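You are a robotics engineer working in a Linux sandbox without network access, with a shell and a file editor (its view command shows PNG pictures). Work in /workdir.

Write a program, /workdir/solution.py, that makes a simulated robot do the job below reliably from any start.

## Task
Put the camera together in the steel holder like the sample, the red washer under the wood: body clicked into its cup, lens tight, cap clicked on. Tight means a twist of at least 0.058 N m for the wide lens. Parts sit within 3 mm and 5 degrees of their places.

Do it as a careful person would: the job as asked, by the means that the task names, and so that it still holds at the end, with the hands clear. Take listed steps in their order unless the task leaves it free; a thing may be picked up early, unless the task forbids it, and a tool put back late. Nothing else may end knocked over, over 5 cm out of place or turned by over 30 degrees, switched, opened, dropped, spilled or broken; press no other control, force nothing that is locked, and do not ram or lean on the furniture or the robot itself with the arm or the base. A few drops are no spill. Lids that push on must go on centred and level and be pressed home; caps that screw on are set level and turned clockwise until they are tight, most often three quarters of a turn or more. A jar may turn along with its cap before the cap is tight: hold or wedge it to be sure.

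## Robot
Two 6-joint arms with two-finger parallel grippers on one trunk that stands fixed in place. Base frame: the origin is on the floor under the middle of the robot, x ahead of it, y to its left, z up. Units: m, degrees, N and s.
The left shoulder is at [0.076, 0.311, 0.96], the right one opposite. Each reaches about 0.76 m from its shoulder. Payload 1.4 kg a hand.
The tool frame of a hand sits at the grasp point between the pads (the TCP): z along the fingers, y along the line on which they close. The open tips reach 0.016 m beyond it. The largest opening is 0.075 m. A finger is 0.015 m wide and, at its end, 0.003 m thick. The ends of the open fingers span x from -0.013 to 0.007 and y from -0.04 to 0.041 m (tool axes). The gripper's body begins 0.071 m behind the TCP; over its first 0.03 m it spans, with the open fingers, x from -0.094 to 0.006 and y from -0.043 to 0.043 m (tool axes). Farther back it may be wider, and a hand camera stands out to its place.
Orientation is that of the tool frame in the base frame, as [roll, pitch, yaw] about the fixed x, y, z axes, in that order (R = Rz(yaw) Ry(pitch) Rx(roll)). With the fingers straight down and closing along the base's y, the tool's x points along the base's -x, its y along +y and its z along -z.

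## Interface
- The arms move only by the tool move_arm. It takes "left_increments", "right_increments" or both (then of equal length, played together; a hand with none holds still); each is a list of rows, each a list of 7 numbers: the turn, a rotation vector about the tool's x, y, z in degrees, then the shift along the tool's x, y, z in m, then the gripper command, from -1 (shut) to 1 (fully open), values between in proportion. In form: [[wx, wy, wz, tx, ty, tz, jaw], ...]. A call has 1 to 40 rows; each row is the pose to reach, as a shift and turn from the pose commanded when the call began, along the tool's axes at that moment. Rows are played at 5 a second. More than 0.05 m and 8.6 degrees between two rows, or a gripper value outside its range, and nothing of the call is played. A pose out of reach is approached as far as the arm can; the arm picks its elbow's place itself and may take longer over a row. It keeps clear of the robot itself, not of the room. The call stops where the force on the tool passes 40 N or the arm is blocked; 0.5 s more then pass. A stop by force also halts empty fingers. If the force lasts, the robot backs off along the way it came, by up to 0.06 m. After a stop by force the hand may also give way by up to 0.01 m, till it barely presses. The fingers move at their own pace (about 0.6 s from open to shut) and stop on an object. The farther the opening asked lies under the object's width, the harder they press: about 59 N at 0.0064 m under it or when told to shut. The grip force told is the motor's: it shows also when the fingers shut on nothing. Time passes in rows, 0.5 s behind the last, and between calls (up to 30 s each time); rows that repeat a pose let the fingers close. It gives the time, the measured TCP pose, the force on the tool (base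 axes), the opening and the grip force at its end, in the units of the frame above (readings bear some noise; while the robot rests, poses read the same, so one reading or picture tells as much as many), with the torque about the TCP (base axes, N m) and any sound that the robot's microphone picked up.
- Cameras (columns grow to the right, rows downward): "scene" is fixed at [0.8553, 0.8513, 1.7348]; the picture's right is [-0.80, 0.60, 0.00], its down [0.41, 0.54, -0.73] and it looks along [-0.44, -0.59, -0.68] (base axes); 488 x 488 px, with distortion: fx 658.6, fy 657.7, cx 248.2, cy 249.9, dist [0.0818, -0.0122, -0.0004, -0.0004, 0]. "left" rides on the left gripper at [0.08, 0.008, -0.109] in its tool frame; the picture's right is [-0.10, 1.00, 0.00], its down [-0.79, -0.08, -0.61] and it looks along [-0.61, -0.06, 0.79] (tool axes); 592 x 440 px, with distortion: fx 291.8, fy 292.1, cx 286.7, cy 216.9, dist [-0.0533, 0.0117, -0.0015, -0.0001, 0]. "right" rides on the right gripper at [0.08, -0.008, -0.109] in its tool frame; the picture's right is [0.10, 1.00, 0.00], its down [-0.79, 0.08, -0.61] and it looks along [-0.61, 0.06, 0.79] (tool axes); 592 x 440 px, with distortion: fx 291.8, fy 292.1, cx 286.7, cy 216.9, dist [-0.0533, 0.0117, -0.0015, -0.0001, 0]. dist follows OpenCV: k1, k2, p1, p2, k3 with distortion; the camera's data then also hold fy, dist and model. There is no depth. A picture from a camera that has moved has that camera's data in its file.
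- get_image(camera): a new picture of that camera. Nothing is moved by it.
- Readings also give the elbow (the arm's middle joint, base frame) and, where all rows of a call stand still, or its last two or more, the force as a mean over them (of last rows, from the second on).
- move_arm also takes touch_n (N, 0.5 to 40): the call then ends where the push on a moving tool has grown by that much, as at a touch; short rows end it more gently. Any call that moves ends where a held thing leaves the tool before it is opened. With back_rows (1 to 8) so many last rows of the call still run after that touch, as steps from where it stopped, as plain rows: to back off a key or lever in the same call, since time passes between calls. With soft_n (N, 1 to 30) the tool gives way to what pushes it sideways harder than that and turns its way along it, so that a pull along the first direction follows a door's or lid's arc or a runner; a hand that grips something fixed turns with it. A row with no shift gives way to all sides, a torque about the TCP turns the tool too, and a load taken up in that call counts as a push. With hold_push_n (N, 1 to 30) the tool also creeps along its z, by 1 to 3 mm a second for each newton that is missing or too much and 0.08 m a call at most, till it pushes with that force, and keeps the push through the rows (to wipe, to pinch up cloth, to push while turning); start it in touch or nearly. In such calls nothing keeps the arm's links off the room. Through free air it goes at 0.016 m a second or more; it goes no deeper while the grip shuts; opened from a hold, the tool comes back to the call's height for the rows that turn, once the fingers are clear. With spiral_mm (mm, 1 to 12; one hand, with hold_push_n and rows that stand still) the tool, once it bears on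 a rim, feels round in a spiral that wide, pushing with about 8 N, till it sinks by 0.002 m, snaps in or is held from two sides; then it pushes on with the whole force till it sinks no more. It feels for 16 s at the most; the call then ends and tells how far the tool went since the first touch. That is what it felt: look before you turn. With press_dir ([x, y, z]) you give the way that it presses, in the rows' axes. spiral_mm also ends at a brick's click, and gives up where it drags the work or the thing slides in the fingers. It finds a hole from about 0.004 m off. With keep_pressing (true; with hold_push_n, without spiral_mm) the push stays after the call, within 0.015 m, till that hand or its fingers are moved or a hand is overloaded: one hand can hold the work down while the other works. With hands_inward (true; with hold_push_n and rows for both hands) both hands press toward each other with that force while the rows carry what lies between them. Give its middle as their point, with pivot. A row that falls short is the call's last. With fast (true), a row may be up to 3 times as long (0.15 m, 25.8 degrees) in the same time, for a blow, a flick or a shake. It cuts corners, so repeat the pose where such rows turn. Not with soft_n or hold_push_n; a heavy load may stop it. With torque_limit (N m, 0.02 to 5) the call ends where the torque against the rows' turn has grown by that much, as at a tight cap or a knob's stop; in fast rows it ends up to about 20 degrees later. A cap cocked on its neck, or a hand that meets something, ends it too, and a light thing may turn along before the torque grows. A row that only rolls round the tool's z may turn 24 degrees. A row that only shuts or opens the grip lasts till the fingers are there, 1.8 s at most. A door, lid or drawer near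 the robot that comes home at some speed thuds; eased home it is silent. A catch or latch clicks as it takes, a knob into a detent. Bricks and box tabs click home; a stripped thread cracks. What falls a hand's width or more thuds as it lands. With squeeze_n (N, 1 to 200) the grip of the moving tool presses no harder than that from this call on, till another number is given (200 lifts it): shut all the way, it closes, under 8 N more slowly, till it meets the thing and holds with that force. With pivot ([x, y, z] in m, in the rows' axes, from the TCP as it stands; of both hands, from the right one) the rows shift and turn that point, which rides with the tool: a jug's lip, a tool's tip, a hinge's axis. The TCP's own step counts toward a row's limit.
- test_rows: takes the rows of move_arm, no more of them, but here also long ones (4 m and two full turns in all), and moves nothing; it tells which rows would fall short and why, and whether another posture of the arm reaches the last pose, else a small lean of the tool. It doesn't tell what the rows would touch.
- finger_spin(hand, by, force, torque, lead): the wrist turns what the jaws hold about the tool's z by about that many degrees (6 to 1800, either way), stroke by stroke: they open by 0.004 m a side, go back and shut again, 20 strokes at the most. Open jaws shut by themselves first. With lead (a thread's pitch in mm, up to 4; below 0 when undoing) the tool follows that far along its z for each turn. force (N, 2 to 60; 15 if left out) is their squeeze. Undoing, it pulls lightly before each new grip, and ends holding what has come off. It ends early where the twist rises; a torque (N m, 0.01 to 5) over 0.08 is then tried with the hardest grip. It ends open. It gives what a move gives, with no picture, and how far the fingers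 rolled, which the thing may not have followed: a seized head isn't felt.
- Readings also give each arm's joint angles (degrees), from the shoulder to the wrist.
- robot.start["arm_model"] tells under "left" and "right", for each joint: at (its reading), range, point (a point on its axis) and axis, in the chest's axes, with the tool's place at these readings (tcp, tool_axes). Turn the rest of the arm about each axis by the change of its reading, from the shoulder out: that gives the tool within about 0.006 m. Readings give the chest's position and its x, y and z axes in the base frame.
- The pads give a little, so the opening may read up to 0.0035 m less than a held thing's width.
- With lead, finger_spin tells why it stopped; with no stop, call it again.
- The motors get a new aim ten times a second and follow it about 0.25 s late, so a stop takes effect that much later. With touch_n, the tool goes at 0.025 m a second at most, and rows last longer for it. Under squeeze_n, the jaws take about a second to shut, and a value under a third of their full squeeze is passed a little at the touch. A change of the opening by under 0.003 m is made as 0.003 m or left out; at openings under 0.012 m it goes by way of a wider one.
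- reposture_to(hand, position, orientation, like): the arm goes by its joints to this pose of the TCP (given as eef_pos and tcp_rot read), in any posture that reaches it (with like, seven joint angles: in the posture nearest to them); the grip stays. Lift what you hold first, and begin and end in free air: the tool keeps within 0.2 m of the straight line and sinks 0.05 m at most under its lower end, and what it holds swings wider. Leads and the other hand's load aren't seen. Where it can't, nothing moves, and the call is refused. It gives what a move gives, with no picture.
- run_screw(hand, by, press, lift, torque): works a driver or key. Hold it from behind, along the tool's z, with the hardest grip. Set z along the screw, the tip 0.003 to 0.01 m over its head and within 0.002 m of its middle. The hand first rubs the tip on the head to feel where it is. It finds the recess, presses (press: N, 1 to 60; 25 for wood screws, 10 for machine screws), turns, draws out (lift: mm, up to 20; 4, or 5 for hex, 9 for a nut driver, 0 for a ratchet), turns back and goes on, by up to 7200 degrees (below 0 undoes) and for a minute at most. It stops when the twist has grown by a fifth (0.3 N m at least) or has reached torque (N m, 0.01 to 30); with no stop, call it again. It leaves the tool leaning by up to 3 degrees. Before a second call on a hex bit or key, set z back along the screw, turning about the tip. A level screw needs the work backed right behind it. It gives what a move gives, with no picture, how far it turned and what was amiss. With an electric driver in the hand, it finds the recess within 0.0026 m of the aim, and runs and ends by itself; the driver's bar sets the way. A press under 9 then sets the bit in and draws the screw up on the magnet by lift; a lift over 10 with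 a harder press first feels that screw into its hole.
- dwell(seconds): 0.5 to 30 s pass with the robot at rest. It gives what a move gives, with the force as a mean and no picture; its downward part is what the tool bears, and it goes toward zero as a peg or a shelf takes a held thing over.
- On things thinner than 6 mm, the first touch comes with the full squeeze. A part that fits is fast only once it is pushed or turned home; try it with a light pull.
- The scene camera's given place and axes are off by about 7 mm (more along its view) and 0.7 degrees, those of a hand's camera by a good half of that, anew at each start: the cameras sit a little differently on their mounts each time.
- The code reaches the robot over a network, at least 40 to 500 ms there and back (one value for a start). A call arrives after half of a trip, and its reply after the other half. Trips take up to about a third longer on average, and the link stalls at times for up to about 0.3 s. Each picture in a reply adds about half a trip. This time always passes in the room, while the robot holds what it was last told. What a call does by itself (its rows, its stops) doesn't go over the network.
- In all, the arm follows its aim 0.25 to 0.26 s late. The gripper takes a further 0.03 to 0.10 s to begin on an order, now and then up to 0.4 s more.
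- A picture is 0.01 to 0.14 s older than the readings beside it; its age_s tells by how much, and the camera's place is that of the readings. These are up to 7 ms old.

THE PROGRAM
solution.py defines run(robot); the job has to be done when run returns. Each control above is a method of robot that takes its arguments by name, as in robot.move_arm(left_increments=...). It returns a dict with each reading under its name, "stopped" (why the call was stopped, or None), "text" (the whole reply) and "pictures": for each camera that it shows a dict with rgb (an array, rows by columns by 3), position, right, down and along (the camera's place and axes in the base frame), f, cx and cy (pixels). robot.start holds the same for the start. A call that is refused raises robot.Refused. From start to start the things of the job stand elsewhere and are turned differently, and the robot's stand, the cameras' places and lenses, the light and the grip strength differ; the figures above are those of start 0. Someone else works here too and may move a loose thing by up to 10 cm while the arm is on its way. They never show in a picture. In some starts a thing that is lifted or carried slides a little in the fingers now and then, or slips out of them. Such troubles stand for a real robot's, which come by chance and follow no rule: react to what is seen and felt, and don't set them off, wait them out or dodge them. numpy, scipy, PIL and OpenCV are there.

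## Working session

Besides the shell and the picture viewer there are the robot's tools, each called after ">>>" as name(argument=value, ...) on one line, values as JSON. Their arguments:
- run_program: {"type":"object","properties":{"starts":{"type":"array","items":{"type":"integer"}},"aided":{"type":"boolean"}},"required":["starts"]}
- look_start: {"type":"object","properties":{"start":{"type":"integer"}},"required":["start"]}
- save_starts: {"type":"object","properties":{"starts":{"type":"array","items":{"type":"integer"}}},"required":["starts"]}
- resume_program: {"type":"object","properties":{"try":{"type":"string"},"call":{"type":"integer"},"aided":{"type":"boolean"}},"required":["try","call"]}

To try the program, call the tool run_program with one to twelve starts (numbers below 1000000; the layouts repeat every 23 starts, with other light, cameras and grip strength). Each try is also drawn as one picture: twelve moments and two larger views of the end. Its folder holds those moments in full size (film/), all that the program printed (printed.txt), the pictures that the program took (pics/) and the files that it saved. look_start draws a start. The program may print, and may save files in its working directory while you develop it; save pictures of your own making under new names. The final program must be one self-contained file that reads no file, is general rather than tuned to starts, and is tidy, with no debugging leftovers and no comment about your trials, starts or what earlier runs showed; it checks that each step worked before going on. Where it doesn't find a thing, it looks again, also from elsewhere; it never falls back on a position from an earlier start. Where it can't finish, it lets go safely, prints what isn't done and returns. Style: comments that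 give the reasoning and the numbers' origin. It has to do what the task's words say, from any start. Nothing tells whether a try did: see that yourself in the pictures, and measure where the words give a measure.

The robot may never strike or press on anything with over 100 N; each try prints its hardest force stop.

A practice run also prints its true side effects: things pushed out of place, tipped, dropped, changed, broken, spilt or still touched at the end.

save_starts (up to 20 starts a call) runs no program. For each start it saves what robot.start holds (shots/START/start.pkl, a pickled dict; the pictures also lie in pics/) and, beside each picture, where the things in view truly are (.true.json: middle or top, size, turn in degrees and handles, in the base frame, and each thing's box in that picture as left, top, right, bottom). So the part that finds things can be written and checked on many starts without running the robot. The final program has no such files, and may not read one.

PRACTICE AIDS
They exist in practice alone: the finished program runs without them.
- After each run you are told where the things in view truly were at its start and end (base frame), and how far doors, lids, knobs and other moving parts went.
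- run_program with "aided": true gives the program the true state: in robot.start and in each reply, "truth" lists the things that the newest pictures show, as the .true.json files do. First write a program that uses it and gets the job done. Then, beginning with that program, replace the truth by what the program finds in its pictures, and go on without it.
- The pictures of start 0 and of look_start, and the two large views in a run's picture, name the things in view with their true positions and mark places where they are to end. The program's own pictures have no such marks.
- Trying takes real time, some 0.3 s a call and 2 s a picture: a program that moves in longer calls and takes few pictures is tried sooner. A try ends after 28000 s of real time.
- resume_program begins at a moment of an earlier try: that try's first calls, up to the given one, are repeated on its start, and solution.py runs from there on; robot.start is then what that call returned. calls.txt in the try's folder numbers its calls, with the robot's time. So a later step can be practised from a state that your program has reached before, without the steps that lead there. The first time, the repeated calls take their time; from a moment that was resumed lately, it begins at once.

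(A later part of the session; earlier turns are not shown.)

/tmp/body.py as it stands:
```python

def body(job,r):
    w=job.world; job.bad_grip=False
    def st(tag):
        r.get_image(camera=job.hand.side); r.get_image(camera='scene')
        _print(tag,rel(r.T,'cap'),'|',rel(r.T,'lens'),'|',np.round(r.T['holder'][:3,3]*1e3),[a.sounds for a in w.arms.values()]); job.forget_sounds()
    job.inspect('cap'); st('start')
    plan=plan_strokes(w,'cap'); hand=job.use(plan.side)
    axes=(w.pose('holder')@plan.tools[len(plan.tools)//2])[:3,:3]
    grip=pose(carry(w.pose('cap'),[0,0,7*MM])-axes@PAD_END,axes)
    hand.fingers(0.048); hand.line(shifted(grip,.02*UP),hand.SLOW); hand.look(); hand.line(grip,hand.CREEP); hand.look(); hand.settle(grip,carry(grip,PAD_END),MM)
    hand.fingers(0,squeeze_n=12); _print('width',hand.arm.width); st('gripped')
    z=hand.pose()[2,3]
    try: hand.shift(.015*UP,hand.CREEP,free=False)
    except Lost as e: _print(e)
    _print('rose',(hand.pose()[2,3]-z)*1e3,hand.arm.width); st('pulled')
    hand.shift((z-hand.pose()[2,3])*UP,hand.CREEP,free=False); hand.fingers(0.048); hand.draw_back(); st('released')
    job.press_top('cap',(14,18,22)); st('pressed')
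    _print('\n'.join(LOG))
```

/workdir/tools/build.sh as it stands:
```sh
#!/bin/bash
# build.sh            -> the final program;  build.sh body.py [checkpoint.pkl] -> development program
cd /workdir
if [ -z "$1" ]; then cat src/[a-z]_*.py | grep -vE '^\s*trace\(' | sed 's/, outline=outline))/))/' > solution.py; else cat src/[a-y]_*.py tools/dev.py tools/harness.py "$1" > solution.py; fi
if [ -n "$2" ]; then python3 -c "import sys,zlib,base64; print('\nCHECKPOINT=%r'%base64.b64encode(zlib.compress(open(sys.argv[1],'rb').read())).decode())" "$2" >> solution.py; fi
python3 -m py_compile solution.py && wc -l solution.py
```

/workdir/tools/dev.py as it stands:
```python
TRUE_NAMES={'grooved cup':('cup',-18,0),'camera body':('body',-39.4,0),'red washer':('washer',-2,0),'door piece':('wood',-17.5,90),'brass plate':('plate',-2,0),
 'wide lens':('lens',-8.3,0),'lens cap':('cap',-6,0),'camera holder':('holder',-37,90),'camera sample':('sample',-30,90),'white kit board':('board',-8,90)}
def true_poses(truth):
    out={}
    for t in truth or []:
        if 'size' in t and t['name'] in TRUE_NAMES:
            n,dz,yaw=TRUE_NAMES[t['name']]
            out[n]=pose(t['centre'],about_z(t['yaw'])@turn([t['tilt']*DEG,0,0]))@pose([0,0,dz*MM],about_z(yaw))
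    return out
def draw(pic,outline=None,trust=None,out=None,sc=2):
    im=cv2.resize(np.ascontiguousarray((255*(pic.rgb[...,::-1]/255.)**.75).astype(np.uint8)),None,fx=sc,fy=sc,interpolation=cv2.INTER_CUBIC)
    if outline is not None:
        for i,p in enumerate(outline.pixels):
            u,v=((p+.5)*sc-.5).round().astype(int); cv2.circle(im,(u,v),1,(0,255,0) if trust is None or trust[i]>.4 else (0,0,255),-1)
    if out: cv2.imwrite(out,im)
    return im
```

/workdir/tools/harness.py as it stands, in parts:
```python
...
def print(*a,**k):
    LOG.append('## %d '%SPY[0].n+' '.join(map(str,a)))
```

```bash
cd /workdir; cp -r src keep/src_045; tools/build.sh; cp solution.py keep/sol_046.py; grep -n -i -E 'trace\(|outline=|trial|start [0-9]|run 0' solution.py | head; awk 'length>140' solution.py | wc -l
```

```text
2173 solution.py
295:        """Strength (grey levels a pixel) of the expected step at pixels[point, trial]."""
885:    def trials(self, picture, names, tries=3):
927:        fit = best_fit(self.trials(picture, names))
965:    fit = best_fit(world.trials(picture, ["board", "sample", *stack]))
973:            fits += world.trials(picture, stack, 1)
1050:    fits, before = world.trials(picture, [name], tries), world.state
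1
```

>>> run_program(starts=[161,162,163,164,165,166,167,168,169,170,171,172])

```text
start 161: the program ran to its end; ended at 1342 s after 457 calls; force stops 0; side effects: none; picture: runs/046_start161/film.png
truly, at the start (base frame, m): grooved cup middle [0.42, 0.341, 0.766], turned -3.0 degrees; red washer middle [0.44, 0.215, 0.767], turned -90.0 degrees; door piece middle [0.41, -0.232, 0.775], turned -95.0 degrees; brass plate middle [0.535, 0.22, 0.767], turned -90.0 degrees; camera body middle [0.395, 0.112, 0.772], turned -109.0 degrees; wide lens middle [0.481, 0.032, 0.766], turned -109.0 degrees; lens cap middle [0.364, -0.115, 0.762], turned 76.0 degrees; camera sample middle [0.543, -0.18, 0.788], turned -90.0 degrees; white kit board middle [0.495, 0.01, 0.766], turned -90.0 degrees; camera holder middle [0.555, 0.01, 0.795], turned -90.0 degrees; left mouse button middle [0.637, 0.419, 0.763], turned to -0.0 degrees (shut 0.0, open 2.0); scroll wheel middle [0.644, 0.431, 0.764], turned to -0.0 degrees (shut 0.0, open 360.0)
truly, at the end (base frame, m): grooved cup middle [0.555, 0.01, 0.788], turned -45.0 degrees; door piece middle [0.555, 0.01, 0.833], turned -91.0 degrees; brass plate middle [0.555, 0.011, 0.852], turned -59.0 degrees; wide lens middle [0.555, 0.01, 0.862], turned 163.0 degrees; lens cap middle [0.556, 0.01, 0.87], turned 143.0 degrees; left mouse button middle [0.637, 0.419, 0.763], turned to -0.0 degrees (shut 0.0, open 2.0); scroll wheel middle [0.644, 0.431, 0.764], turned to -0.0 degrees (shut 0.0, open 360.0); camera sample middle [0.543, -0.18, 0.788], turned -90.0 degrees; right mouse button middle [0.657, 0.432, 0.763], turned to -0.0 degrees (shut 0.0, open 2.0)
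truly, parts that move: left mouse button turns from 0 (shut) to 2 (open) degrees: -0 at the start, -0 to -0 on the way, -0 at the end; scroll wheel turns from 0 (shut) to 360 (open) degrees: -0 at the start, -0 to -0 on the way, -0 at the end; right mouse button turns from 0 (shut) to 2 (open) degrees: -0 at the start, -0 to -0 on the way, -0 at the end; left arrow key slides from 0 (shut) to 2 (open) mm: -0 at the start, -0 to -0 on the way, -0 at the end; right control key slides from 0 (shut) to 2 (open) mm: -0 at the start, -0 to -0 on the way, -0 at the end; camera antenna turns from 0 (shut) to 90 (open) degrees: 1.3 at the start, 1.3 to 1.3 on the way, 1.3 at the end; focus ring turns from 0 (shut) to 120 (open) degrees: 60 at the start, 60 to 60 on the way, 60 at the end; power bank button slides from 0 (shut) to 2 (open) mm: -0 at the start, -0 to -0 on the way, -0 at the end

start 162: the program ran to its end; ended at 4199 s after 1890 calls; force stops 0; side effects: none; picture: runs/046_start162/film.png
truly, at the start (base frame, m): grooved cup middle [0.431, 0.081, 0.776], turned 41.0 degrees; red washer middle [0.49, 0.165, 0.767], turned -90.0 degrees; door piece middle [0.43, -0.274, 0.775], turned -112.0 degrees; brass plate middle [0.585, 0.17, 0.767], turned -90.0 degrees; camera body middle [0.43, 0.141, 0.772], turned -60.0 degrees; wide lens middle [0.545, 0.085, 0.766], turned 13.0 degrees; lens cap middle [0.416, -0.021, 0.763], turned 6.0 degrees; white kit board middle [0.545, -0.04, 0.766], turned -90.0 degrees; camera sample middle [0.593, -0.23, 0.788], turned -90.0 degrees; camera holder middle [0.605, -0.04, 0.795], turned -90.0 degrees
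truly, at the end (base frame, m): grooved cup middle [0.609, -0.044, 0.788], turned -45.0 degrees; red washer middle [0.492, 0.163, 0.767], turned -90.0 degrees; door piece middle [0.432, -0.276, 0.775], turned -112.0 degrees; brass plate middle [0.587, 0.168, 0.767], turned -90.0 degrees; camera body middle [0.495, -0.011, 0.773], turned 134.0 degrees; wide lens middle [0.545, 0.053, 0.766], turned 14.0 degrees; lens cap middle [0.402, -0.018, 0.756], turned 9.0 degrees; camera sample middle [0.595, -0.232, 0.788], turned -90.0 degrees
truly, parts that move: left mouse button turns from 0 (shut) to 2 (open) degrees: -0 at the start, -0 to -0 on the way, -0 at the end; right mouse button turns from 0 (shut) to 2 (open) degrees: -0 at the start, -0 to -0 on the way, -0 at the end; left arrow key slides from 0 (shut) to 2 (open) mm: -0 at the start, -0 to -0 on the way, -0 at the end; right control key slides from 0 (shut) to 2 (open) mm: -0 at the start, -0 to -0 on the way, -0 at the end; right alt key slides from 0 (shut) to 2 (open) mm: -0 at the start, -0 to -0 on the way, -0 at the end; right arrow key slides from 0 (shut) to 2 (open) mm: -0 at the start, -0 to -0 on the way, -0 at the end; scroll wheel turns from 0 (shut) to 360 (open) degrees: -0 at the start, -0 to -0 on the way, -0 at the end; camera antenna turns from 0 (shut) to 90 (open) degrees: 1.3 at the start, 1.3 to 1.3 on the way, 1.3 at the end
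body: stopped in row 6 (left hand): the held thing left the tool; the commanded pose is now the measured one
body: the body won't go in
body: the body has slid in the fingers
body: the body won't go in
body: the body won't go in
body: the body won't go in
body: the body won't go in
body: the body won't go in
body: the body won't go in
body: the body won't go in
body: the body has slid in the fingers
body: the body won't go in
body: the body has slid in the fingers
body: the body won't go in
Giving up: the body couldn't be fitted. Not done: body, washer, wood, plate, lens, cap

start 163: the program ran to its end; ended at 1291 s after 456 calls; force stops 0; side effects: none; picture: runs/046_start163/film.png
truly, at the start (base frame, m): grooved cup middle [0.379, 0.032, 0.776], turned -14.0 degrees; red washer middle [0.44, 0.215, 0.767], turned -90.0 degrees; door piece middle [0.425, -0.093, 0.775], turned -80.0 degrees; brass plate middle [0.535, 0.22, 0.767], turned -90.0 degrees; camera body middle [0.436, 0.042, 0.772], turned 48.0 degrees; wide lens middle [0.557, 0.286, 0.766], turned 173.0 degrees; lens cap middle [0.451, 0.161, 0.764], turned -2.0 degrees; camera sample middle [0.543, -0.18, 0.788], turned -90.0 degrees; white kit board middle [0.495, 0.01, 0.766], turned -90.0 degrees; camera holder middle [0.555, 0.01, 0.795], turned -90.0 degrees
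truly, at the end (base frame, m): grooved cup middle [0.555, 0.01, 0.788], turned -40.0 degrees; door piece middle [0.554, 0.01, 0.833], turned -91.0 degrees; brass plate middle [0.555, 0.01, 0.852], turned 113.0 degrees; wide lens middle [0.555, 0.01, 0.862], turned 111.0 degrees; lens cap middle [0.555, 0.01, 0.868], turned -8.0 degrees; left mouse button middle [0.637, 0.419, 0.763], turned to -0.0 degrees (shut 0.0, open 2.0); camera sample middle [0.543, -0.18, 0.788], turned -90.0 degrees; scroll wheel middle [0.644, 0.431, 0.764], turned to -0.0 degrees (shut 0.0, open 360.0); right mouse button middle [0.657, 0.432, 0.763], turned to -0.0 degrees (shut 0.0, open 2.0)
truly, parts that move: left mouse button turns from 0 (shut) to 2 (open) degrees: -0 at the start, -0 to -0 on the way, -0 at the end; scroll wheel turns from 0 (shut) to 360 (open) degrees: -0 at the start, -0 to -0 on the way, -0 at the end; right mouse button turns from 0 (shut) to 2 (open) degrees: -0 at the start, -0 to -0 on the way, -0 at the end; down arrow key slides from 0 (shut) to 2 (open) mm: -0 at the start, -0 to -0 on the way, -0 at the end; right control key slides from 0 (shut) to 2 (open) mm: -0 at the start, -0 to -0 on the way, -0 at the end; camera antenna turns from 0 (shut) to 90 (open) degrees: 1.3 at the start, 1.3 to 1.3 on the way, 1.3 at the end; focus ring turns from 0 (shut) to 120 (open) degrees: 60 at the start, 60 to 60 on the way, 60 at the end; power bank button slides from 0 (shut) to 2 (open) mm: -0 at the start, -0 to -0 on the way, -0 at the end
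plate: stopped in row 8 (left hand): the held thing left the tool; the commanded pose is now the measured one

start 164: the program ran to its end; ended at 1296 s after 460 calls; force stops 0; side effects: none; picture: runs/046_start164/film.png
truly, at the start (base frame, m): grooved cup middle [0.383, -0.033, 0.776], turned 8.0 degrees; red washer middle [0.44, 0.215, 0.767], turned -90.0 degrees; door piece middle [0.433, -0.14, 0.775], turned -90.0 degrees; brass plate middle [0.535, 0.22, 0.767], turned -90.0 degrees; camera body middle [0.526, 0.296, 0.772], turned -119.0 degrees; wide lens middle [0.379, 0.154, 0.766], turned 98.0 degrees; lens cap middle [0.466, 0.03, 0.764], turned -160.0 degrees; left mouse button middle [0.637, 0.419, 0.763], turned to -0.0 degrees (shut 0.0, open 2.0); scroll wheel middle [0.644, 0.431, 0.764], turned to -0.0 degrees (shut 0.0, open 360.0)
truly, at the end (base frame, m): grooved cup middle [0.555, 0.009, 0.788], turned 105.0 degrees; door piece middle [0.555, 0.009, 0.833], turned -91.0 degrees; brass plate middle [0.556, 0.009, 0.852], turned -68.0 degrees; wide lens middle [0.555, 0.009, 0.862], turned -26.0 degrees; lens cap middle [0.555, 0.009, 0.868], turned -101.0 degrees; left mouse button middle [0.637, 0.419, 0.763], turned to -0.0 degrees (shut 0.0, open 2.0); scroll wheel middle [0.644, 0.431, 0.764], turned to -0.0 degrees (shut 0.0, open 360.0); camera sample middle [0.543, -0.18, 0.788], turned -90.0 degrees; right mouse button middle [0.657, 0.432, 0.763], turned to -0.0 degrees (shut 0.0, open 2.0)
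truly, parts that move: left mouse button turns from 0 (shut) to 2 (open) degrees: -0 at the start, -0 to -0 on the way, -0 at the end; scroll wheel turns from 0 (shut) to 360 (open) degrees: -0 at the start, -0 to -0 on the way, -0 at the end; right mouse button turns from 0 (shut) to 2 (open) degrees: -0 at the start, -0 to -0 on the way, -0 at the end; camera antenna turns from 0 (shut) to 90 (open) degrees: 1.3 at the start, 1.3 to 1.3 on the way, 1.3 at the end; down arrow key slides from 0 (shut) to 2 (open) mm: -0 at the start, -0 to -0 on the way, -0 at the end; left arrow key slides from 0 (shut) to 2 (open) mm: -0 at the start, -0 to -0 on the way, -0 at the end; focus ring turns from 0 (shut) to 120 (open) degrees: 60 at the start, 60 to 60 on the way, 60 at the end; power bank button slides from 0 (shut) to 2 (open) mm: -0 at the start, -0 to -0 on the way, -0 at the end

start 165: the program ran to its end; ended at 1517 s after 501 calls; force stops 0; side effects: none; picture: runs/046_start165/film.png
truly, at the start (base frame, m): grooved cup middle [0.546, 0.191, 0.776], turned 11.0 degrees; red washer middle [0.54, 0.115, 0.767], turned -90.0 degrees; door piece middle [0.498, -0.329, 0.775], turned -133.0 degrees; brass plate middle [0.635, 0.12, 0.767], turned -90.0 degrees; camera body middle [0.594, 0.191, 0.772], turned -49.0 degrees; wide lens middle [0.482, -0.026, 0.766], turned -16.0 degrees; lens cap middle [0.485, 0.04, 0.764], turned 83.0 degrees; white kit board middle [0.595, -0.09, 0.766], turned -90.0 degrees; camera holder middle [0.655, -0.09, 0.795], turned -90.0 degrees; camera sample middle [0.643, -0.28, 0.788], turned -90.0 degrees
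truly, at the end (base frame, m): grooved cup middle [0.655, -0.09, 0.788], turned -23.0 degrees; door piece middle [0.655, -0.091, 0.833], turned 90.0 degrees; brass plate middle [0.656, -0.091, 0.852], turned -146.0 degrees; wide lens middle [0.655, -0.09, 0.862], turned -122.0 degrees; lens cap middle [0.656, -0.09, 0.87], turned 17.0 degrees
truly, parts that move: left mouse button turns from 0 (shut) to 2 (open) degrees: -0 at the start, -0 to -0 on the way, -0 at the end; right mouse button turns from 0 (shut) to 2 (open) degrees: -0 at the start, -0 to -0 on the way, -0 at the end; camera antenna turns from 0 (shut) to 90 (open) degrees: 1.3 at the start, 1.3 to 1.3 on the way, 1.3 at the end; left arrow key slides from 0 (shut) to 2 (open) mm: -0 at the start, -0 to -0 on the way, -0 at the end; right control key slides from 0 (shut) to 2 (open) mm: -0 at the start, -0 to -0 on the way, -0 at the end; scroll wheel turns from 0 (shut) to 360 (open) degrees: -0 at the start, -0 to -0 on the way, -0 at the end; down arrow key slides from 0 (shut) to 2 (open) mm: -0 at the start, -0 to -0 on the way, -0 at the end; focus ring turns from 0 (shut) to 120 (open) degrees: 60 at the start, 60 to 60 on the way, 60 at the end
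wood: the wood has slid in the fingers

start 166: the program ran to its end; ended at 1430 s after 500 calls; force stops 0; side effects: none; picture: runs/046_start166/film.png
truly, at the start (base frame, m): grooved cup middle [0.498, 0.087, 0.776], turned -115.0 degrees; red washer middle [0.54, 0.265, 0.767], turned -90.0 degrees; door piece middle [0.533, -0.09, 0.775], turned -90.0 degrees; brass plate middle [0.635, 0.27, 0.767], turned -90.0 degrees; camera body middle [0.468, 0.151, 0.769], turned -77.0 degrees; wide lens middle [0.501, 0.024, 0.766], turned 32.0 degrees; lens cap middle [0.471, -0.08, 0.764], turned -140.0 degrees
truly, at the end (base frame, m): grooved cup middle [0.655, 0.059, 0.788], turned -148.0 degrees; door piece middle [0.655, 0.059, 0.833], turned -92.0 degrees; brass plate middle [0.655, 0.059, 0.852], turned -97.0 degrees; wide lens middle [0.655, 0.059, 0.862], turned -57.0 degrees; lens cap middle [0.655, 0.059, 0.868], turned -59.0 degrees
truly, parts that move: camera antenna turns from 0 (shut) to 90 (open) degrees: 1.3 at the start, 1.3 to 1.3 on the way, 1.3 at the end; left mouse button turns from 0 (shut) to 2 (open) degrees: -0 at the start, -0 to -0 on the way, -0 at the end; right mouse button turns from 0 (shut) to 2 (open) degrees: -0 at the start, -0 to -0 on the way, -0 at the end; focus ring turns from 0 (shut) to 120 (open) degrees: 60 at the start, 60 to 60 on the way, 60 at the end; power bank button slides from 0 (shut) to 2 (open) mm: -0 at the start, -0 to -0 on the way, -0 at the end; space key slides from 0 (shut) to 2 (open) mm: -0 at the start, -0 to -0 on the way, -0 at the end; right shift key slides from 0 (shut) to 2 (open) mm: -0 at the start, -0 to -0 on the way, -0 at the end; enter key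 slides from 0 (shut) to 2 (open) mm: -0 at the start, -0 to -0 on the way, -0 at the end

start 167: the program ran to its end; ended at 1273 s after 459 calls; force stops 0; side effects: none; picture: runs/046_start167/film.png
truly, at the start (base frame, m): grooved cup middle [0.443, -0.005, 0.765], turned 99.0 degrees; red washer middle [0.54, 0.265, 0.767], turned -90.0 degrees; door piece middle [0.497, -0.148, 0.775], turned 77.0 degrees; brass plate middle [0.635, 0.27, 0.767], turned -90.0 degrees; camera body middle [0.537, 0.017, 0.772], turned 156.0 degrees; wide lens middle [0.528, 0.342, 0.766], turned 124.0 degrees; lens cap middle [0.472, 0.179, 0.764], turned 49.0 degrees
truly, at the end (base frame, m): door piece middle [0.655, 0.059, 0.833], turned 88.0 degrees; brass plate middle [0.656, 0.059, 0.852], turned -110.0 degrees; wide lens middle [0.655, 0.059, 0.862], turned 4.0 degrees; lens cap middle [0.655, 0.059, 0.87], turned -41.0 degrees
truly, parts that move: left mouse button turns from 0 (shut) to 2 (open) degrees: -0 at the start, -0 to -0 on the way, -0 at the end; right mouse button turns from 0 (shut) to 2 (open) degrees: -0 at the start, -0 to -0 on the way, -0 at the end; left arrow key slides from 0 (shut) to 2 (open) mm: -0 at the start, -0 to -0 on the way, -0 at the end; right control key slides from 0 (shut) to 2 (open) mm: -0 at the start, -0 to -0 on the way, -0 at the end; right arrow key slides from 0 (shut) to 2 (open) mm: -0 at the start, -0 to -0 on the way, -0 at the end; right alt key slides from 0 (shut) to 2 (open) mm: -0 at the start, -0 to -0 on the way, -0 at the end; camera antenna turns from 0 (shut) to 90 (open) degrees: 1.3 at the start, 1.3 to 1.3 on the way, 1.3 at the end; focus ring turns from 0 (shut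) to 120 (open) degrees: 60 at the start, 60 to 60 on the way, 60 at the end

start 168: the program ran to its end; ended at 1197 s after 433 calls; force stops 0; side effects: none; picture: runs/046_start168/film.png
truly, at the start (base frame, m): grooved cup middle [0.413, 0.171, 0.776], turned -163.0 degrees; red washer middle [0.44, 0.115, 0.767], turned -90.0 degrees; door piece middle [0.36, 0.066, 0.774], turned -82.0 degrees; brass plate middle [0.535, 0.12, 0.767], turned -90.0 degrees; camera body middle [0.494, 0.048, 0.772], turned -70.0 degrees; wide lens middle [0.426, -0.335, 0.766], turned 141.0 degrees; lens cap middle [0.363, -0.028, 0.762], turned 11.0 degrees; white kit board middle [0.495, -0.09, 0.766], turned -90.0 degrees; camera holder middle [0.555, -0.09, 0.795], turned -90.0 degrees; camera sample middle [0.543, -0.28, 0.788], turned -90.0 degrees
truly, at the end (base frame, m): grooved cup middle [0.555, -0.09, 0.788], turned 151.0 degrees; door piece middle [0.555, -0.09, 0.833], turned -91.0 degrees; brass plate middle [0.555, -0.09, 0.852], turned -83.0 degrees; wide lens middle [0.555, -0.09, 0.862], turned -176.0 degrees; lens cap middle [0.555, -0.091, 0.87], turned 64.0 degrees; camera sample middle [0.543, -0.28, 0.788], turned -90.0 degrees
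truly, parts that move: left mouse button turns from 0 (shut) to 2 (open) degrees: -0 at the start, -0 to -0 on the way, -0 at the end; scroll wheel turns from 0 (shut) to 360 (open) degrees: -0 at the start, -0 to -0 on the way, -0 at the end; right mouse button turns from 0 (shut) to 2 (open) degrees: -0 at the start, -0 to -0 on the way, -0 at the end; down arrow key slides from 0 (shut) to 2 (open) mm: -0 at the start, -0 to -0 on the way, -0 at the end; camera antenna turns from 0 (shut) to 90 (open) degrees: 1.3 at the start, 1.3 to 1.3 on the way, 1.3 at the end; focus ring turns from 0 (shut) to 120 (open) degrees: 60 at the start, 60 to 60 on the way, 60 at the end; right alt key slides from 0 (shut) to 2 (open) mm: -0 at the start, -0 to -0 on the way, -0 at the end; space key slides from 0 (shut) to 2 (open) mm: -0 at the start, -0 to -0 on the way, -0 at the end

start 169: the program ran to its end; ended at 1260 s after 420 calls; force stops 0; side effects: none; picture: runs/046_start169/film.png
truly, at the start (base frame, m): grooved cup middle [0.455, 0.204, 0.776], turned 47.0 degrees; red washer middle [0.39, 0.115, 0.767], turned -90.0 degrees; door piece middle [0.383, -0.24, 0.775], turned -90.0 degrees; brass plate middle [0.485, 0.12, 0.767], turned -90.0 degrees; camera body middle [0.386, 0.179, 0.772], turned -160.0 degrees; wide lens middle [0.322, -0.141, 0.766], turned 43.0 degrees; lens cap middle [0.322, -0.314, 0.764], turned -165.0 degrees; camera sample middle [0.493, -0.28, 0.788], turned -90.0 degrees; white kit board middle [0.445, -0.09, 0.766], turned -90.0 degrees; camera holder middle [0.505, -0.09, 0.795], turned -90.0 degrees; left mouse button middle [0.587, 0.319, 0.763], turned to -0.0 degrees (shut 0.0, open 2.0);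 left control key middle [0.604, 0.508, 0.759], slid to -0.0 (shut 0.0, open 0.002); function key middle [0.612, 0.491, 0.759], slid to -0.0 (shut 0.0, open 0.002); right mouse button middle [0.607, 0.332, 0.763], turned to -0.0 degrees (shut 0.0, open 2.0); menu key middle [0.62, 0.474, 0.759], slid to -0.0 (shut 0.0, open 0.002); left alt key middle [0.629, 0.454, 0.759], slid to -0.0 (shut 0.0, open 0.002)
truly, at the end (base frame, m): grooved cup middle [0.505, -0.09, 0.788], turned -12.0 degrees; door piece middle [0.505, -0.09, 0.833], turned -91.0 degrees; brass plate middle [0.505, -0.09, 0.852], turned -149.0 degrees; wide lens middle [0.505, -0.09, 0.862], turned -94.0 degrees; lens cap middle [0.506, -0.09, 0.87], turned -131.0 degrees; camera sample middle [0.493, -0.28, 0.788], turned -90.0 degrees; computer mouse middle [0.612, 0.3, 0.762], turned 120.0 degrees
truly, parts that move: left mouse button turns from 0 (shut) to 2 (open) degrees: -0 at the start, -0 to -0 on the way, -0 at the end; left control key slides from 0 (shut) to 2 (open) mm: -0 at the start, -0 to -0 on the way, -0 at the end; function key slides from 0 (shut) to 2 (open) mm: -0 at the start, -0 to -0 on the way, -0 at the end; right mouse button turns from 0 (shut) to 2 (open) degrees: -0 at the start, -0 to -0 on the way, -0 at the end; menu key slides from 0 (shut) to 2 (open) mm: -0 at the start, -0 to -0 on the way, -0 at the end; left alt key slides from 0 (shut) to 2 (open) mm: -0 at the start, -0 to -0 on the way, -0 at the end; left shift key slides from 0 (shut) to 2 (open) mm: -0 at the start, -0 to -0 on the way, -0 at the end; letter z key slides from 0 (shut) to 2 (open) mm: -0 at the start, -0 to -0 on the way, -0 at the end
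cap: the cap has slid in the fingers

start 170: the program ran to its end; ended at 1274 s after 460 calls; force stops 0; side effects: none; picture: runs/046_start170/film.png
truly, at the start (base frame, m): grooved cup middle [0.693, 0.3, 0.776], turned 75.0 degrees; red washer middle [0.54, 0.315, 0.767], turned -90.0 degrees; door piece middle [0.495, -0.08, 0.775], turned -139.0 degrees; brass plate middle [0.635, 0.32, 0.767], turned -90.0 degrees; camera body middle [0.487, 0.159, 0.772], turned 128.0 degrees; wide lens middle [0.46, 0.37, 0.763], turned 11.0 degrees; lens cap middle [0.497, 0.083, 0.764], turned 7.0 degrees
truly, at the end (base frame, m): grooved cup middle [0.655, 0.109, 0.788], turned 52.0 degrees; door piece middle [0.654, 0.109, 0.833], turned -92.0 degrees; brass plate middle [0.655, 0.109, 0.852], turned -121.0 degrees; wide lens middle [0.655, 0.109, 0.862], turned -139.0 degrees; lens cap middle [0.655, 0.109, 0.868], turned -1.0 degrees
truly, parts that move: left mouse button turns from 0 (shut) to 2 (open) degrees: -0 at the start, -0 to -0 on the way, -0 at the end; right mouse button turns from 0 (shut) to 2 (open) degrees: -0 at the start, -0 to -0 on the way, -0 at the end; left arrow key slides from 0 (shut) to 2 (open) mm: -0 at the start, -0 to -0 on the way, -0 at the end; right arrow key slides from 0 (shut) to 2 (open) mm: -0 at the start, -0 to -0 on the way, -0 at the end; right control key slides from 0 (shut) to 2 (open) mm: -0 at the start, -0 to -0 on the way, -0 at the end; right alt key slides from 0 (shut) to 2 (open) mm: -0 at the start, -0 to -0 on the way, -0 at the end; camera antenna turns from 0 (shut) to 90 (open) degrees: 1.3 at the start, 1.3 to 1.3 on the way, 1.3 at the end; focus ring turns from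 0 (shut) to 120 (open) degrees: 60 at the start, 60 to 60 on the way, 60 at the end
body: the body has slid in the fingers
body: the body has slid in the fingers

start 171: the program ran to its end; ended at 1429 s after 490 calls; force stops 0; side effects: none; picture: runs/046_start171/film.png
truly, at the start (base frame, m): grooved cup middle [0.539, 0.229, 0.776], turned 51.0 degrees; red washer middle [0.49, 0.165, 0.767], turned -90.0 degrees; door piece middle [0.451, -0.248, 0.775], turned 49.0 degrees; brass plate middle [0.585, 0.17, 0.767], turned -90.0 degrees; camera body middle [0.435, 0.098, 0.772], turned 110.0 degrees; wide lens middle [0.53, -0.037, 0.766], turned -109.0 degrees; lens cap middle [0.411, -0.087, 0.761], turned -133.0 degrees; white kit board middle [0.545, -0.04, 0.766], turned -90.0 degrees; camera sample middle [0.593, -0.23, 0.788], turned -90.0 degrees; camera holder middle [0.605, -0.04, 0.795], turned -90.0 degrees
truly, at the end (base frame, m): door piece middle [0.604, -0.04, 0.833], turned -91.0 degrees; brass plate middle [0.605, -0.04, 0.852], turned -143.0 degrees; wide lens middle [0.605, -0.04, 0.862], turned -142.0 degrees; lens cap middle [0.605, -0.04, 0.87], turned -82.0 degrees; camera sample middle [0.593, -0.23, 0.788], turned -90.0 degrees
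truly, parts that move: left mouse button turns from 0 (shut) to 2 (open) degrees: -0 at the start, -0 to -0 on the way, -0 at the end; right mouse button turns from 0 (shut) to 2 (open) degrees: -0 at the start, -0 to -0 on the way, -0 at the end; left arrow key slides from 0 (shut) to 2 (open) mm: -0 at the start, -0 to -0 on the way, -0 at the end; right control key slides from 0 (shut) to 2 (open) mm: -0 at the start, -0 to -0 on the way, -0 at the end; right alt key slides from 0 (shut) to 2 (open) mm: -0 at the start, -0 to -0 on the way, -0 at the end; right arrow key slides from 0 (shut) to 2 (open) mm: -0 at the start, -0 to -0 on the way, -0 at the end; scroll wheel turns from 0 (shut) to 360 (open) degrees: -0 at the start, -0 to -0 on the way, -0 at the end; camera antenna turns from 0 (shut) to 90 (open) degrees: 1.3 at the start, 1.3 to 1.3 on the way, 1.3 at the end
plate: the plate has slid in the fingers
plate: the plate has slid in the fingers
plate: the plate has slid in the fingers

start 172: the program ran to its end; ended at 1302 s after 425 calls; force stops 0; side effects: none; picture: runs/046_start172/film.png
truly, at the start (base frame, m): grooved cup middle [0.464, 0.348, 0.776], turned 12.0 degrees; red washer middle [0.39, 0.265, 0.767], turned -90.0 degrees; door piece middle [0.372, -0.15, 0.775], turned -104.0 degrees; brass plate middle [0.485, 0.27, 0.767], turned -90.0 degrees; camera body middle [0.532, 0.188, 0.772], turned 25.0 degrees; wide lens middle [0.387, -0.019, 0.766], turned -105.0 degrees; lens cap middle [0.331, 0.115, 0.764], turned -151.0 degrees; white kit board middle [0.445, 0.06, 0.766], turned -90.0 degrees; camera sample middle [0.493, -0.13, 0.788], turned -90.0 degrees; camera holder middle [0.505,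 0.06, 0.795], turned -90.0 degrees; left mouse button middle [0.587, 0.469, 0.763], turned to -0.0 degrees (shut 0.0, open 2.0); computer mouse middle [0.612, 0.45, 0.762], turned 120.0 degrees; right mouse button middle [0.607, 0.482, 0.763], turned to -0.0 degrees (shut 0.0, open 2.0)
truly, at the end (base frame, m): grooved cup middle [0.505, 0.06, 0.788], turned -69.0 degrees; door piece middle [0.505, 0.06, 0.833], turned -92.0 degrees; brass plate middle [0.505, 0.06, 0.852], turned 169.0 degrees; wide lens middle [0.505, 0.06, 0.862], turned -175.0 degrees; lens cap middle [0.505, 0.06, 0.87], turned -70.0 degrees; left mouse button middle [0.587, 0.469, 0.763], turned to -0.0 degrees (shut 0.0, open 2.0); computer mouse middle [0.612, 0.45, 0.762], turned 120.0 degrees; memory card middle [0.614, -0.511, 0.752], turned -75.0 degrees; parts tray middle [0.615, -0.51, 0.755], turned -90.0 degrees; camera sample middle [0.493, -0.13, 0.788], turned -90.0 degrees
truly, parts that move: left mouse button turns from 0 (shut) to 2 (open) degrees: -0 at the start, -0 to -0 on the way, -0 at the end; right mouse button turns from 0 (shut) to 2 (open) degrees: -0 at the start, -0 to -0 on the way, -0 at the end; camera antenna turns from 0 (shut) to 90 (open) degrees: 1.3 at the start, 1.3 to 1.3 on the way, 1.3 at the end; focus ring turns from 0 (shut) to 120 (open) degrees: 60 at the start, 60 to 60 on the way, 60 at the end; power bank button slides from 0 (shut) to 2 (open) mm: -0 at the start, -0 to -0 on the way, -0 at the end; space key slides from 0 (shut) to 2 (open) mm: -0 at the start, -0 to -0 on the way, -0 at the end; left alt key slides from 0 (shut) to 2 (open) mm: -0 at the start, -0 to -0 on the way, -0 at the end; menu key slides from 0 (shut) to 2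 (open) mm: -0 at the start, -0 to -0 on the way, -0 at the end
```

```bash
cd /workdir; grep -H . runs/046_*/printed.txt | cut -c6-170
```

```text
046_start162/printed.txt:body: stopped in row 6 (left hand): the held thing left the tool; the commanded pose is now the measured one
046_start162/printed.txt:body: the body won't go in
046_start162/printed.txt:body: the body has slid in the fingers
046_start162/printed.txt:body: the body won't go in
046_start162/printed.txt:body: the body won't go in
046_start162/printed.txt:body: the body won't go in
046_start162/printed.txt:body: the body won't go in
046_start162/printed.txt:body: the body won't go in
046_start162/printed.txt:body: the body won't go in
046_start162/printed.txt:body: the body won't go in
046_start162/printed.txt:body: the body has slid in the fingers
046_start162/printed.txt:body: the body won't go in
046_start162/printed.txt:body: the body has slid in the fingers
046_start162/printed.txt:body: the body won't go in
046_start162/printed.txt:Giving up: the body couldn't be fitted. Not done: body, washer, wood, plate, lens, cap
046_start163/printed.txt:plate: stopped in row 8 (left hand): the held thing left the tool; the commanded pose is now the measured one
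046_start165/printed.txt:wood: the wood has slid in the fingers
046_start169/printed.txt:cap: the cap has slid in the fingers
046_start170/printed.txt:body: the body has slid in the fingers
046_start170/printed.txt:body: the body has slid in the fingers
046_start171/printed.txt:plate: the plate has slid in the fingers
046_start171/printed.txt:plate: the plate has slid in the fingers
046_start171/printed.txt:plate: the plate has slid in the fingers
```

```bash
cd /workdir; ls runs/046_start162 runs/046_start162/film; ls runs/046_start162/pics | wc -l; sed -n 70,135p runs/046_start162/calls.txt | cut -c1-110
```

```text
runs/046_start162:
calls.txt
film
film.png
pics
printed.txt
solution.py

runs/046_start162/film:
00_0s.png
01_90s.png
02_203s.png
03_405s.png
04_800s.png
05_1100s.png
06_1359s.png
07_1864s.png
08_2555s.png
09_3141s.png
10_3669s.png
11_4199s.png
1674
70 173.8 s get_image
71 176.4 s move_arm
72 178.8 s move_arm
73 181.2 s move_arm
74 183.3 s move_arm
75 185.7 s move_arm
76 188.1 s move_arm
77 188.2 s get_image
78 188.6 s get_image
79 191.3 s move_arm
80 193.4 s move_arm
81 195.6 s move_arm
82 198.0 s move_arm
83 200.6 s move_arm
84 203.0 s move_arm
85 203.0 s get_image
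86 203.5 s get_image
87 206.3 s move_arm
88 208.7 s move_arm
89 211.1 s move_arm
90 213.9 s move_arm
91 216.5 s move_arm
92 216.6 s get_image
93 217.0 s get_image
94 220.0 s move_arm
95 220.1 s get_image
96 220.3 s get_image
97 225.6 s move_arm
98 230.6 s move_arm
99 233.6 s move_arm
100 234.8 s move_arm
101 238.2 s move_arm
102 238.2 s get_image
103 245.0 s move_arm
104 250.0 s move_arm
105 256.8 s move_arm
106 263.6 s move_arm
107 263.7 s get_image
108 267.7 s move_arm
109 267.8 s get_image
110 272.5 s move_arm
111 272.5 s get_image
112 275.2 s move_arm
113 278.6 s move_arm
114 278.6 s get_image
115 281.6 s move_arm
116 282.6 s move_arm
117 283.8 s move_arm
118 287.2 s move_arm
119 288.0 s reposture_to
120 293.4 s move_arm
121 298.8 s move_arm
122 298.8 s get_image
123 307.0 s move_arm
124 312.4 s move_arm
125 312.5 s get_image
126 316.7 s move_arm
127 316.8 s get_image
128 320.6 s move_arm
129 320.6 s get_image
130 324.1 s move_arm
131 327.5 s move_arm
132 327.6 s get_image
133 334.8 s move_arm
134 340.8 s move_arm
135 341.6 s reposture_to
```

View /workdir/runs/046_start162/film.png

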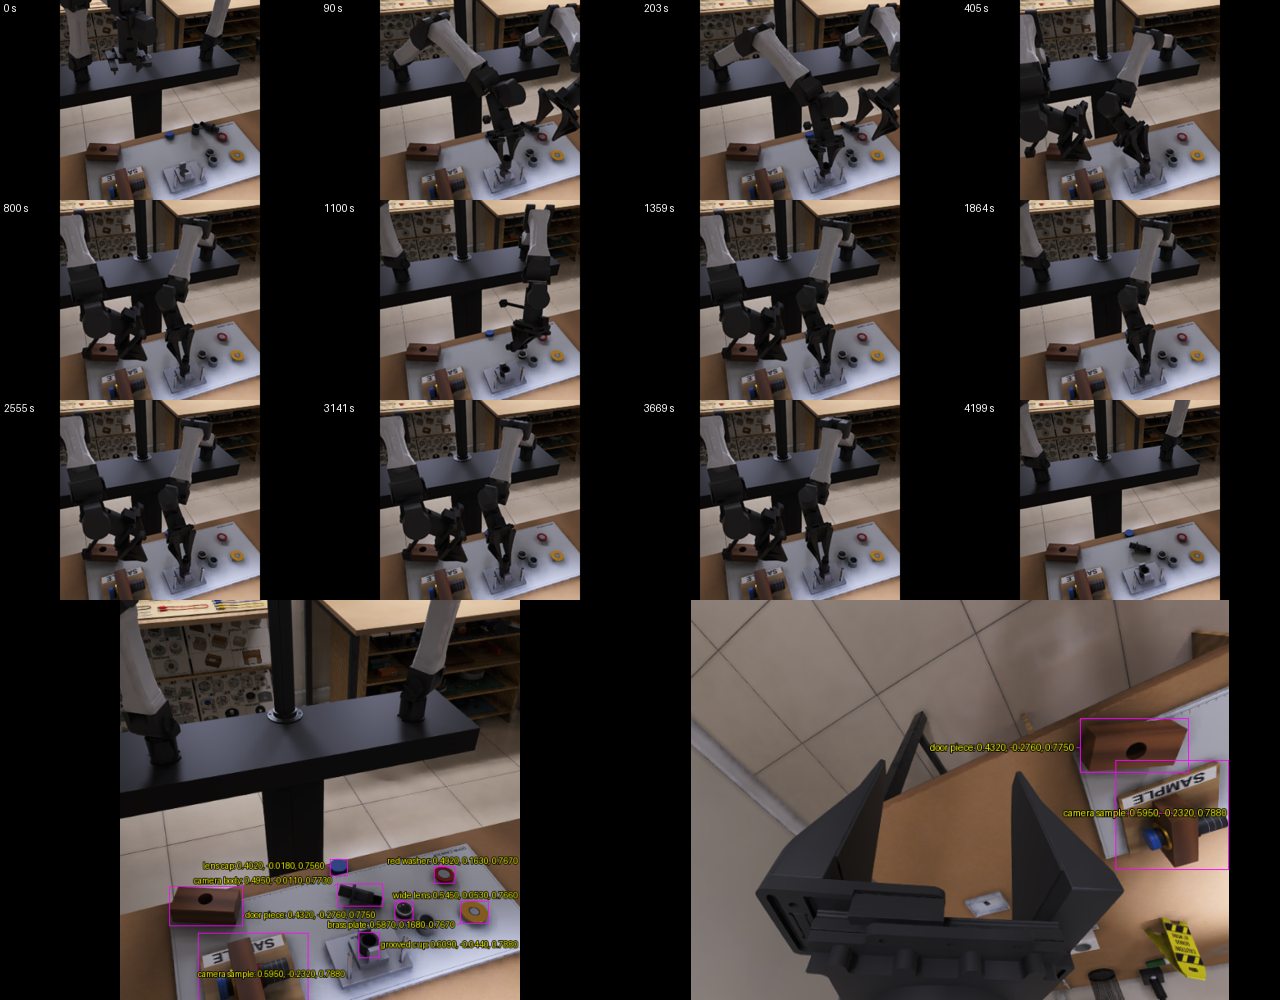

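```bash
cd /workdir; cat > solution.py <<'E'
def run(robot):
    for cam in ("left", "right", "scene"):
        out = robot.get_image(camera=cam)
        for t in out["truth"]:
            if t["name"] in ("camera body", "grooved cup", "camera holder"):
                print(cam, {k: v for k, v in t.items() if "box" not in k})
E
sed -n 135,230p runs/046_start162/calls.txt | awk '{printf "%s%s ",$1,substr($4,1,1)}'; ls runs/046_start162/pics | sed -n 60,75p; cat shots/0/pics/*scene*.true.json | head -c 600
```

```text
135r 136m 137m 138g 139g 140m 141g 142g 143m 144g 145g 146m 147g 148g 149m 150g 151g 152m 153m 154g 155g 156m 157g 158g 159m 160g 161g 162m 163m 164g 165g 166m 167g 168g 169m 170g 171g 172m 173g 174g 175m 176m 177g 178g 179m 180g 181g 182m 183m 184m 185m 186g 187g 188m 189g 190g 191m 192m 193g 194g 195m 196g 197g 198m 199g 200g 201m 202g 203g 204m 205m 206g 207g 208m 209g 210g 211m 212m 213m 214g 215g 216m 217g 218g 219m 220m 221g 222g 223m 224g 225g 226m 227m 228m 229m 230m 098_right.png
099_left.json
099_left.png
1005_left.json
1005_left.png
1006_right.json
1006_right.png
1011_left.json
1011_left.png
1012_right.json
1012_right.png
1019_left.json
1019_left.png
1020_right.json
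1020_right.png
1027_left.json
{"time_s": 0.0, "things": [{"name": "grooved cup", "centre": [0.42, 0.341, 0.766], "size": [0.031, 0.031, 0.036], "yaw": -3.0, "tilt": 90, "foot_top_z": [0.744, 0.787], "box": [263, 393, 289, 421]}, {"name": "red washer", "centre": [0.44, 0.215, 0.767], "size": [0.038, 0.038, 0.004], "yaw": -90.0, "tilt": 0, "foot_top_z": [0.765, 0.769], "box": [214, 357, 234, 374]}, {"name": "door piece", "centre": [0.41, -0.232, 0.775], "size": [0.11, 0.05, 0.035], "yaw": -95.0, "tilt": 0, "foot_top_z": [0.758, 0.793], "box": [99, 206, 142, 252]}, {"name": "brass plate", "centre": [0.535, 0.22, 0.767], "size
```

>>> resume_program(try="046_start162", call=180, aided=true)

```text
start 162: the program ran to its end; ended at 433 s after 3 calls; force stops 0; side effects: dc body is still touched; picture: runs/047_start162/film.png
truly, at the start (base frame, m): grooved cup middle [0.431, 0.081, 0.776], turned 41.0 degrees; red washer middle [0.49, 0.165, 0.767], turned -90.0 degrees; door piece middle [0.43, -0.274, 0.775], turned -112.0 degrees; brass plate middle [0.585, 0.17, 0.767], turned -90.0 degrees; camera body middle [0.43, 0.141, 0.772], turned -60.0 degrees; wide lens middle [0.545, 0.085, 0.766], turned 13.0 degrees; lens cap middle [0.416, -0.021, 0.763], turned 6.0 degrees; white kit board middle [0.545, -0.04, 0.766], turned -90.0 degrees; camera sample middle [0.593, -0.23, 0.788], turned -90.0 degrees; camera holder middle [0.605, -0.04, 0.795], turned -90.0 degrees
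truly, at the end (base frame, m): grooved cup middle [0.606, -0.041, 0.788], turned -45.0 degrees; red washer middle [0.49, 0.165, 0.767], turned -90.0 degrees; door piece middle [0.43, -0.274, 0.775], turned -112.0 degrees; brass plate middle [0.585, 0.17, 0.767], turned -90.0 degrees; camera body middle [0.606, -0.04, 0.827], turned 161.0 degrees; wide lens middle [0.545, 0.085, 0.766], turned 13.0 degrees; lens cap middle [0.415, -0.021, 0.763], turned 6.0 degrees; camera holder middle [0.605, -0.04, 0.795], turned -90.0 degrees; white kit board middle [0.545, -0.04, 0.766], turned -90.0 degrees; camera sample middle [0.593, -0.23, 0.788], turned -90.0 degrees; usb cable middle [0.837, 0.033, 0.755]; twist tie middle [0.844, 0.038, 0.756]; camera antenna middle [0.838, 0.1, 0.817], turned to 1.3 degrees (shut 0.0, open 90.0); usb charger middle [0.88, -0.027, 0.782], turned -163.0 degrees; fisheye lens middle [0.851, 0.108, 0.835], turned -90.0 degrees; focus ring middle [0.851, 0.108, 0.824], turned to 60.0 degrees (shut 0.0, open 120.0)
truly, parts that move: left mouse button turns from 0 (shut) to 2 (open) degrees: -0 at the start, -0 to -0 on the way, -0 at the end; right mouse button turns from 0 (shut) to 2 (open) degrees: -0 at the start, -0 to -0 on the way, -0 at the end; left arrow key slides from 0 (shut) to 2 (open) mm: -0 at the start, -0 to -0 on the way, -0 at the end; right control key slides from 0 (shut) to 2 (open) mm: -0 at the start, -0 to -0 on the way, -0 at the end; right alt key slides from 0 (shut) to 2 (open) mm: -0 at the start, -0 to -0 on the way, -0 at the end; right arrow key slides from 0 (shut) to 2 (open) mm: -0 at the start, -0 to -0 on the way, -0 at the end; space key slides from 0 (shut) to 2 (open) mm: -0 at the start, -0 to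 -0 on the way, -0 at the end; menu key slides from 0 (shut) to 2 (open) mm: -0 at the start, -0 to -0 on the way, -0 at the end
left {'name': 'grooved cup', 'centre': [0.606, -0.041, 0.788], 'size': [0.031, 0.031, 0.036], 'yaw': -45.0, 'tilt': 0, 'foot_top_z': [0.77, 0.806]}
left {'name': 'camera body', 'centre': [0.606, -0.04, 0.827], 'size': [0.035, 0.031, 0.079], 'yaw': 161.0, 'tilt': 2, 'foot_top_z': [0.787, 0.867]}
left {'name': 'camera holder', 'centre': [0.605, -0.04, 0.795], 'size': [0.12, 0.084, 0.074], 'yaw': -90.0, 'tilt': 0, 'foot_top_z': [0.758, 0.832]}
right {'name': 'grooved cup', 'centre': [0.606, -0.041, 0.788], 'size': [0.031, 0.031, 0.036], 'yaw': -45.0, 'tilt': 0, 'foot_top_z': [0.77, 0.806]}
right {'name': 'camera body', 'centre': [0.606, -0.04, 0.827], 'size': [0.035, 0.031, 0.079], 'yaw': 161.0, 'tilt': 2, 'foot_top_z': [0.787, 0.867]}
right {'name': 'camera holder', 'centre': [0.605, -0.04, 0.795], 'size': [0.12, 0.084, 0.074], 'yaw': -90.0, 'tilt': 0, 'foot_top_z': [0.758, 0.832]}
scene {'name': 'grooved cup', 'centre': [0.606, -0.041, 0.788], 'size': [0.031, 0.031, 0.036], 'yaw': -45.0, 'tilt': 0, 'foot_top_z': [0.77, 0.806]}
scene {'name': 'camera body', 'centre': [0.606, -0.04, 0.827], 'size': [0.035, 0.031, 0.079], 'yaw': 161.0, 'tilt': 2, 'foot_top_z': [0.787, 0.867]}
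scene {'name': 'camera holder', 'centre': [0.605, -0.04, 0.795], 'size': [0.12, 0.084, 0.074], 'yaw': -90.0, 'tilt': 0, 'foot_top_z': [0.758, 0.832]}
```

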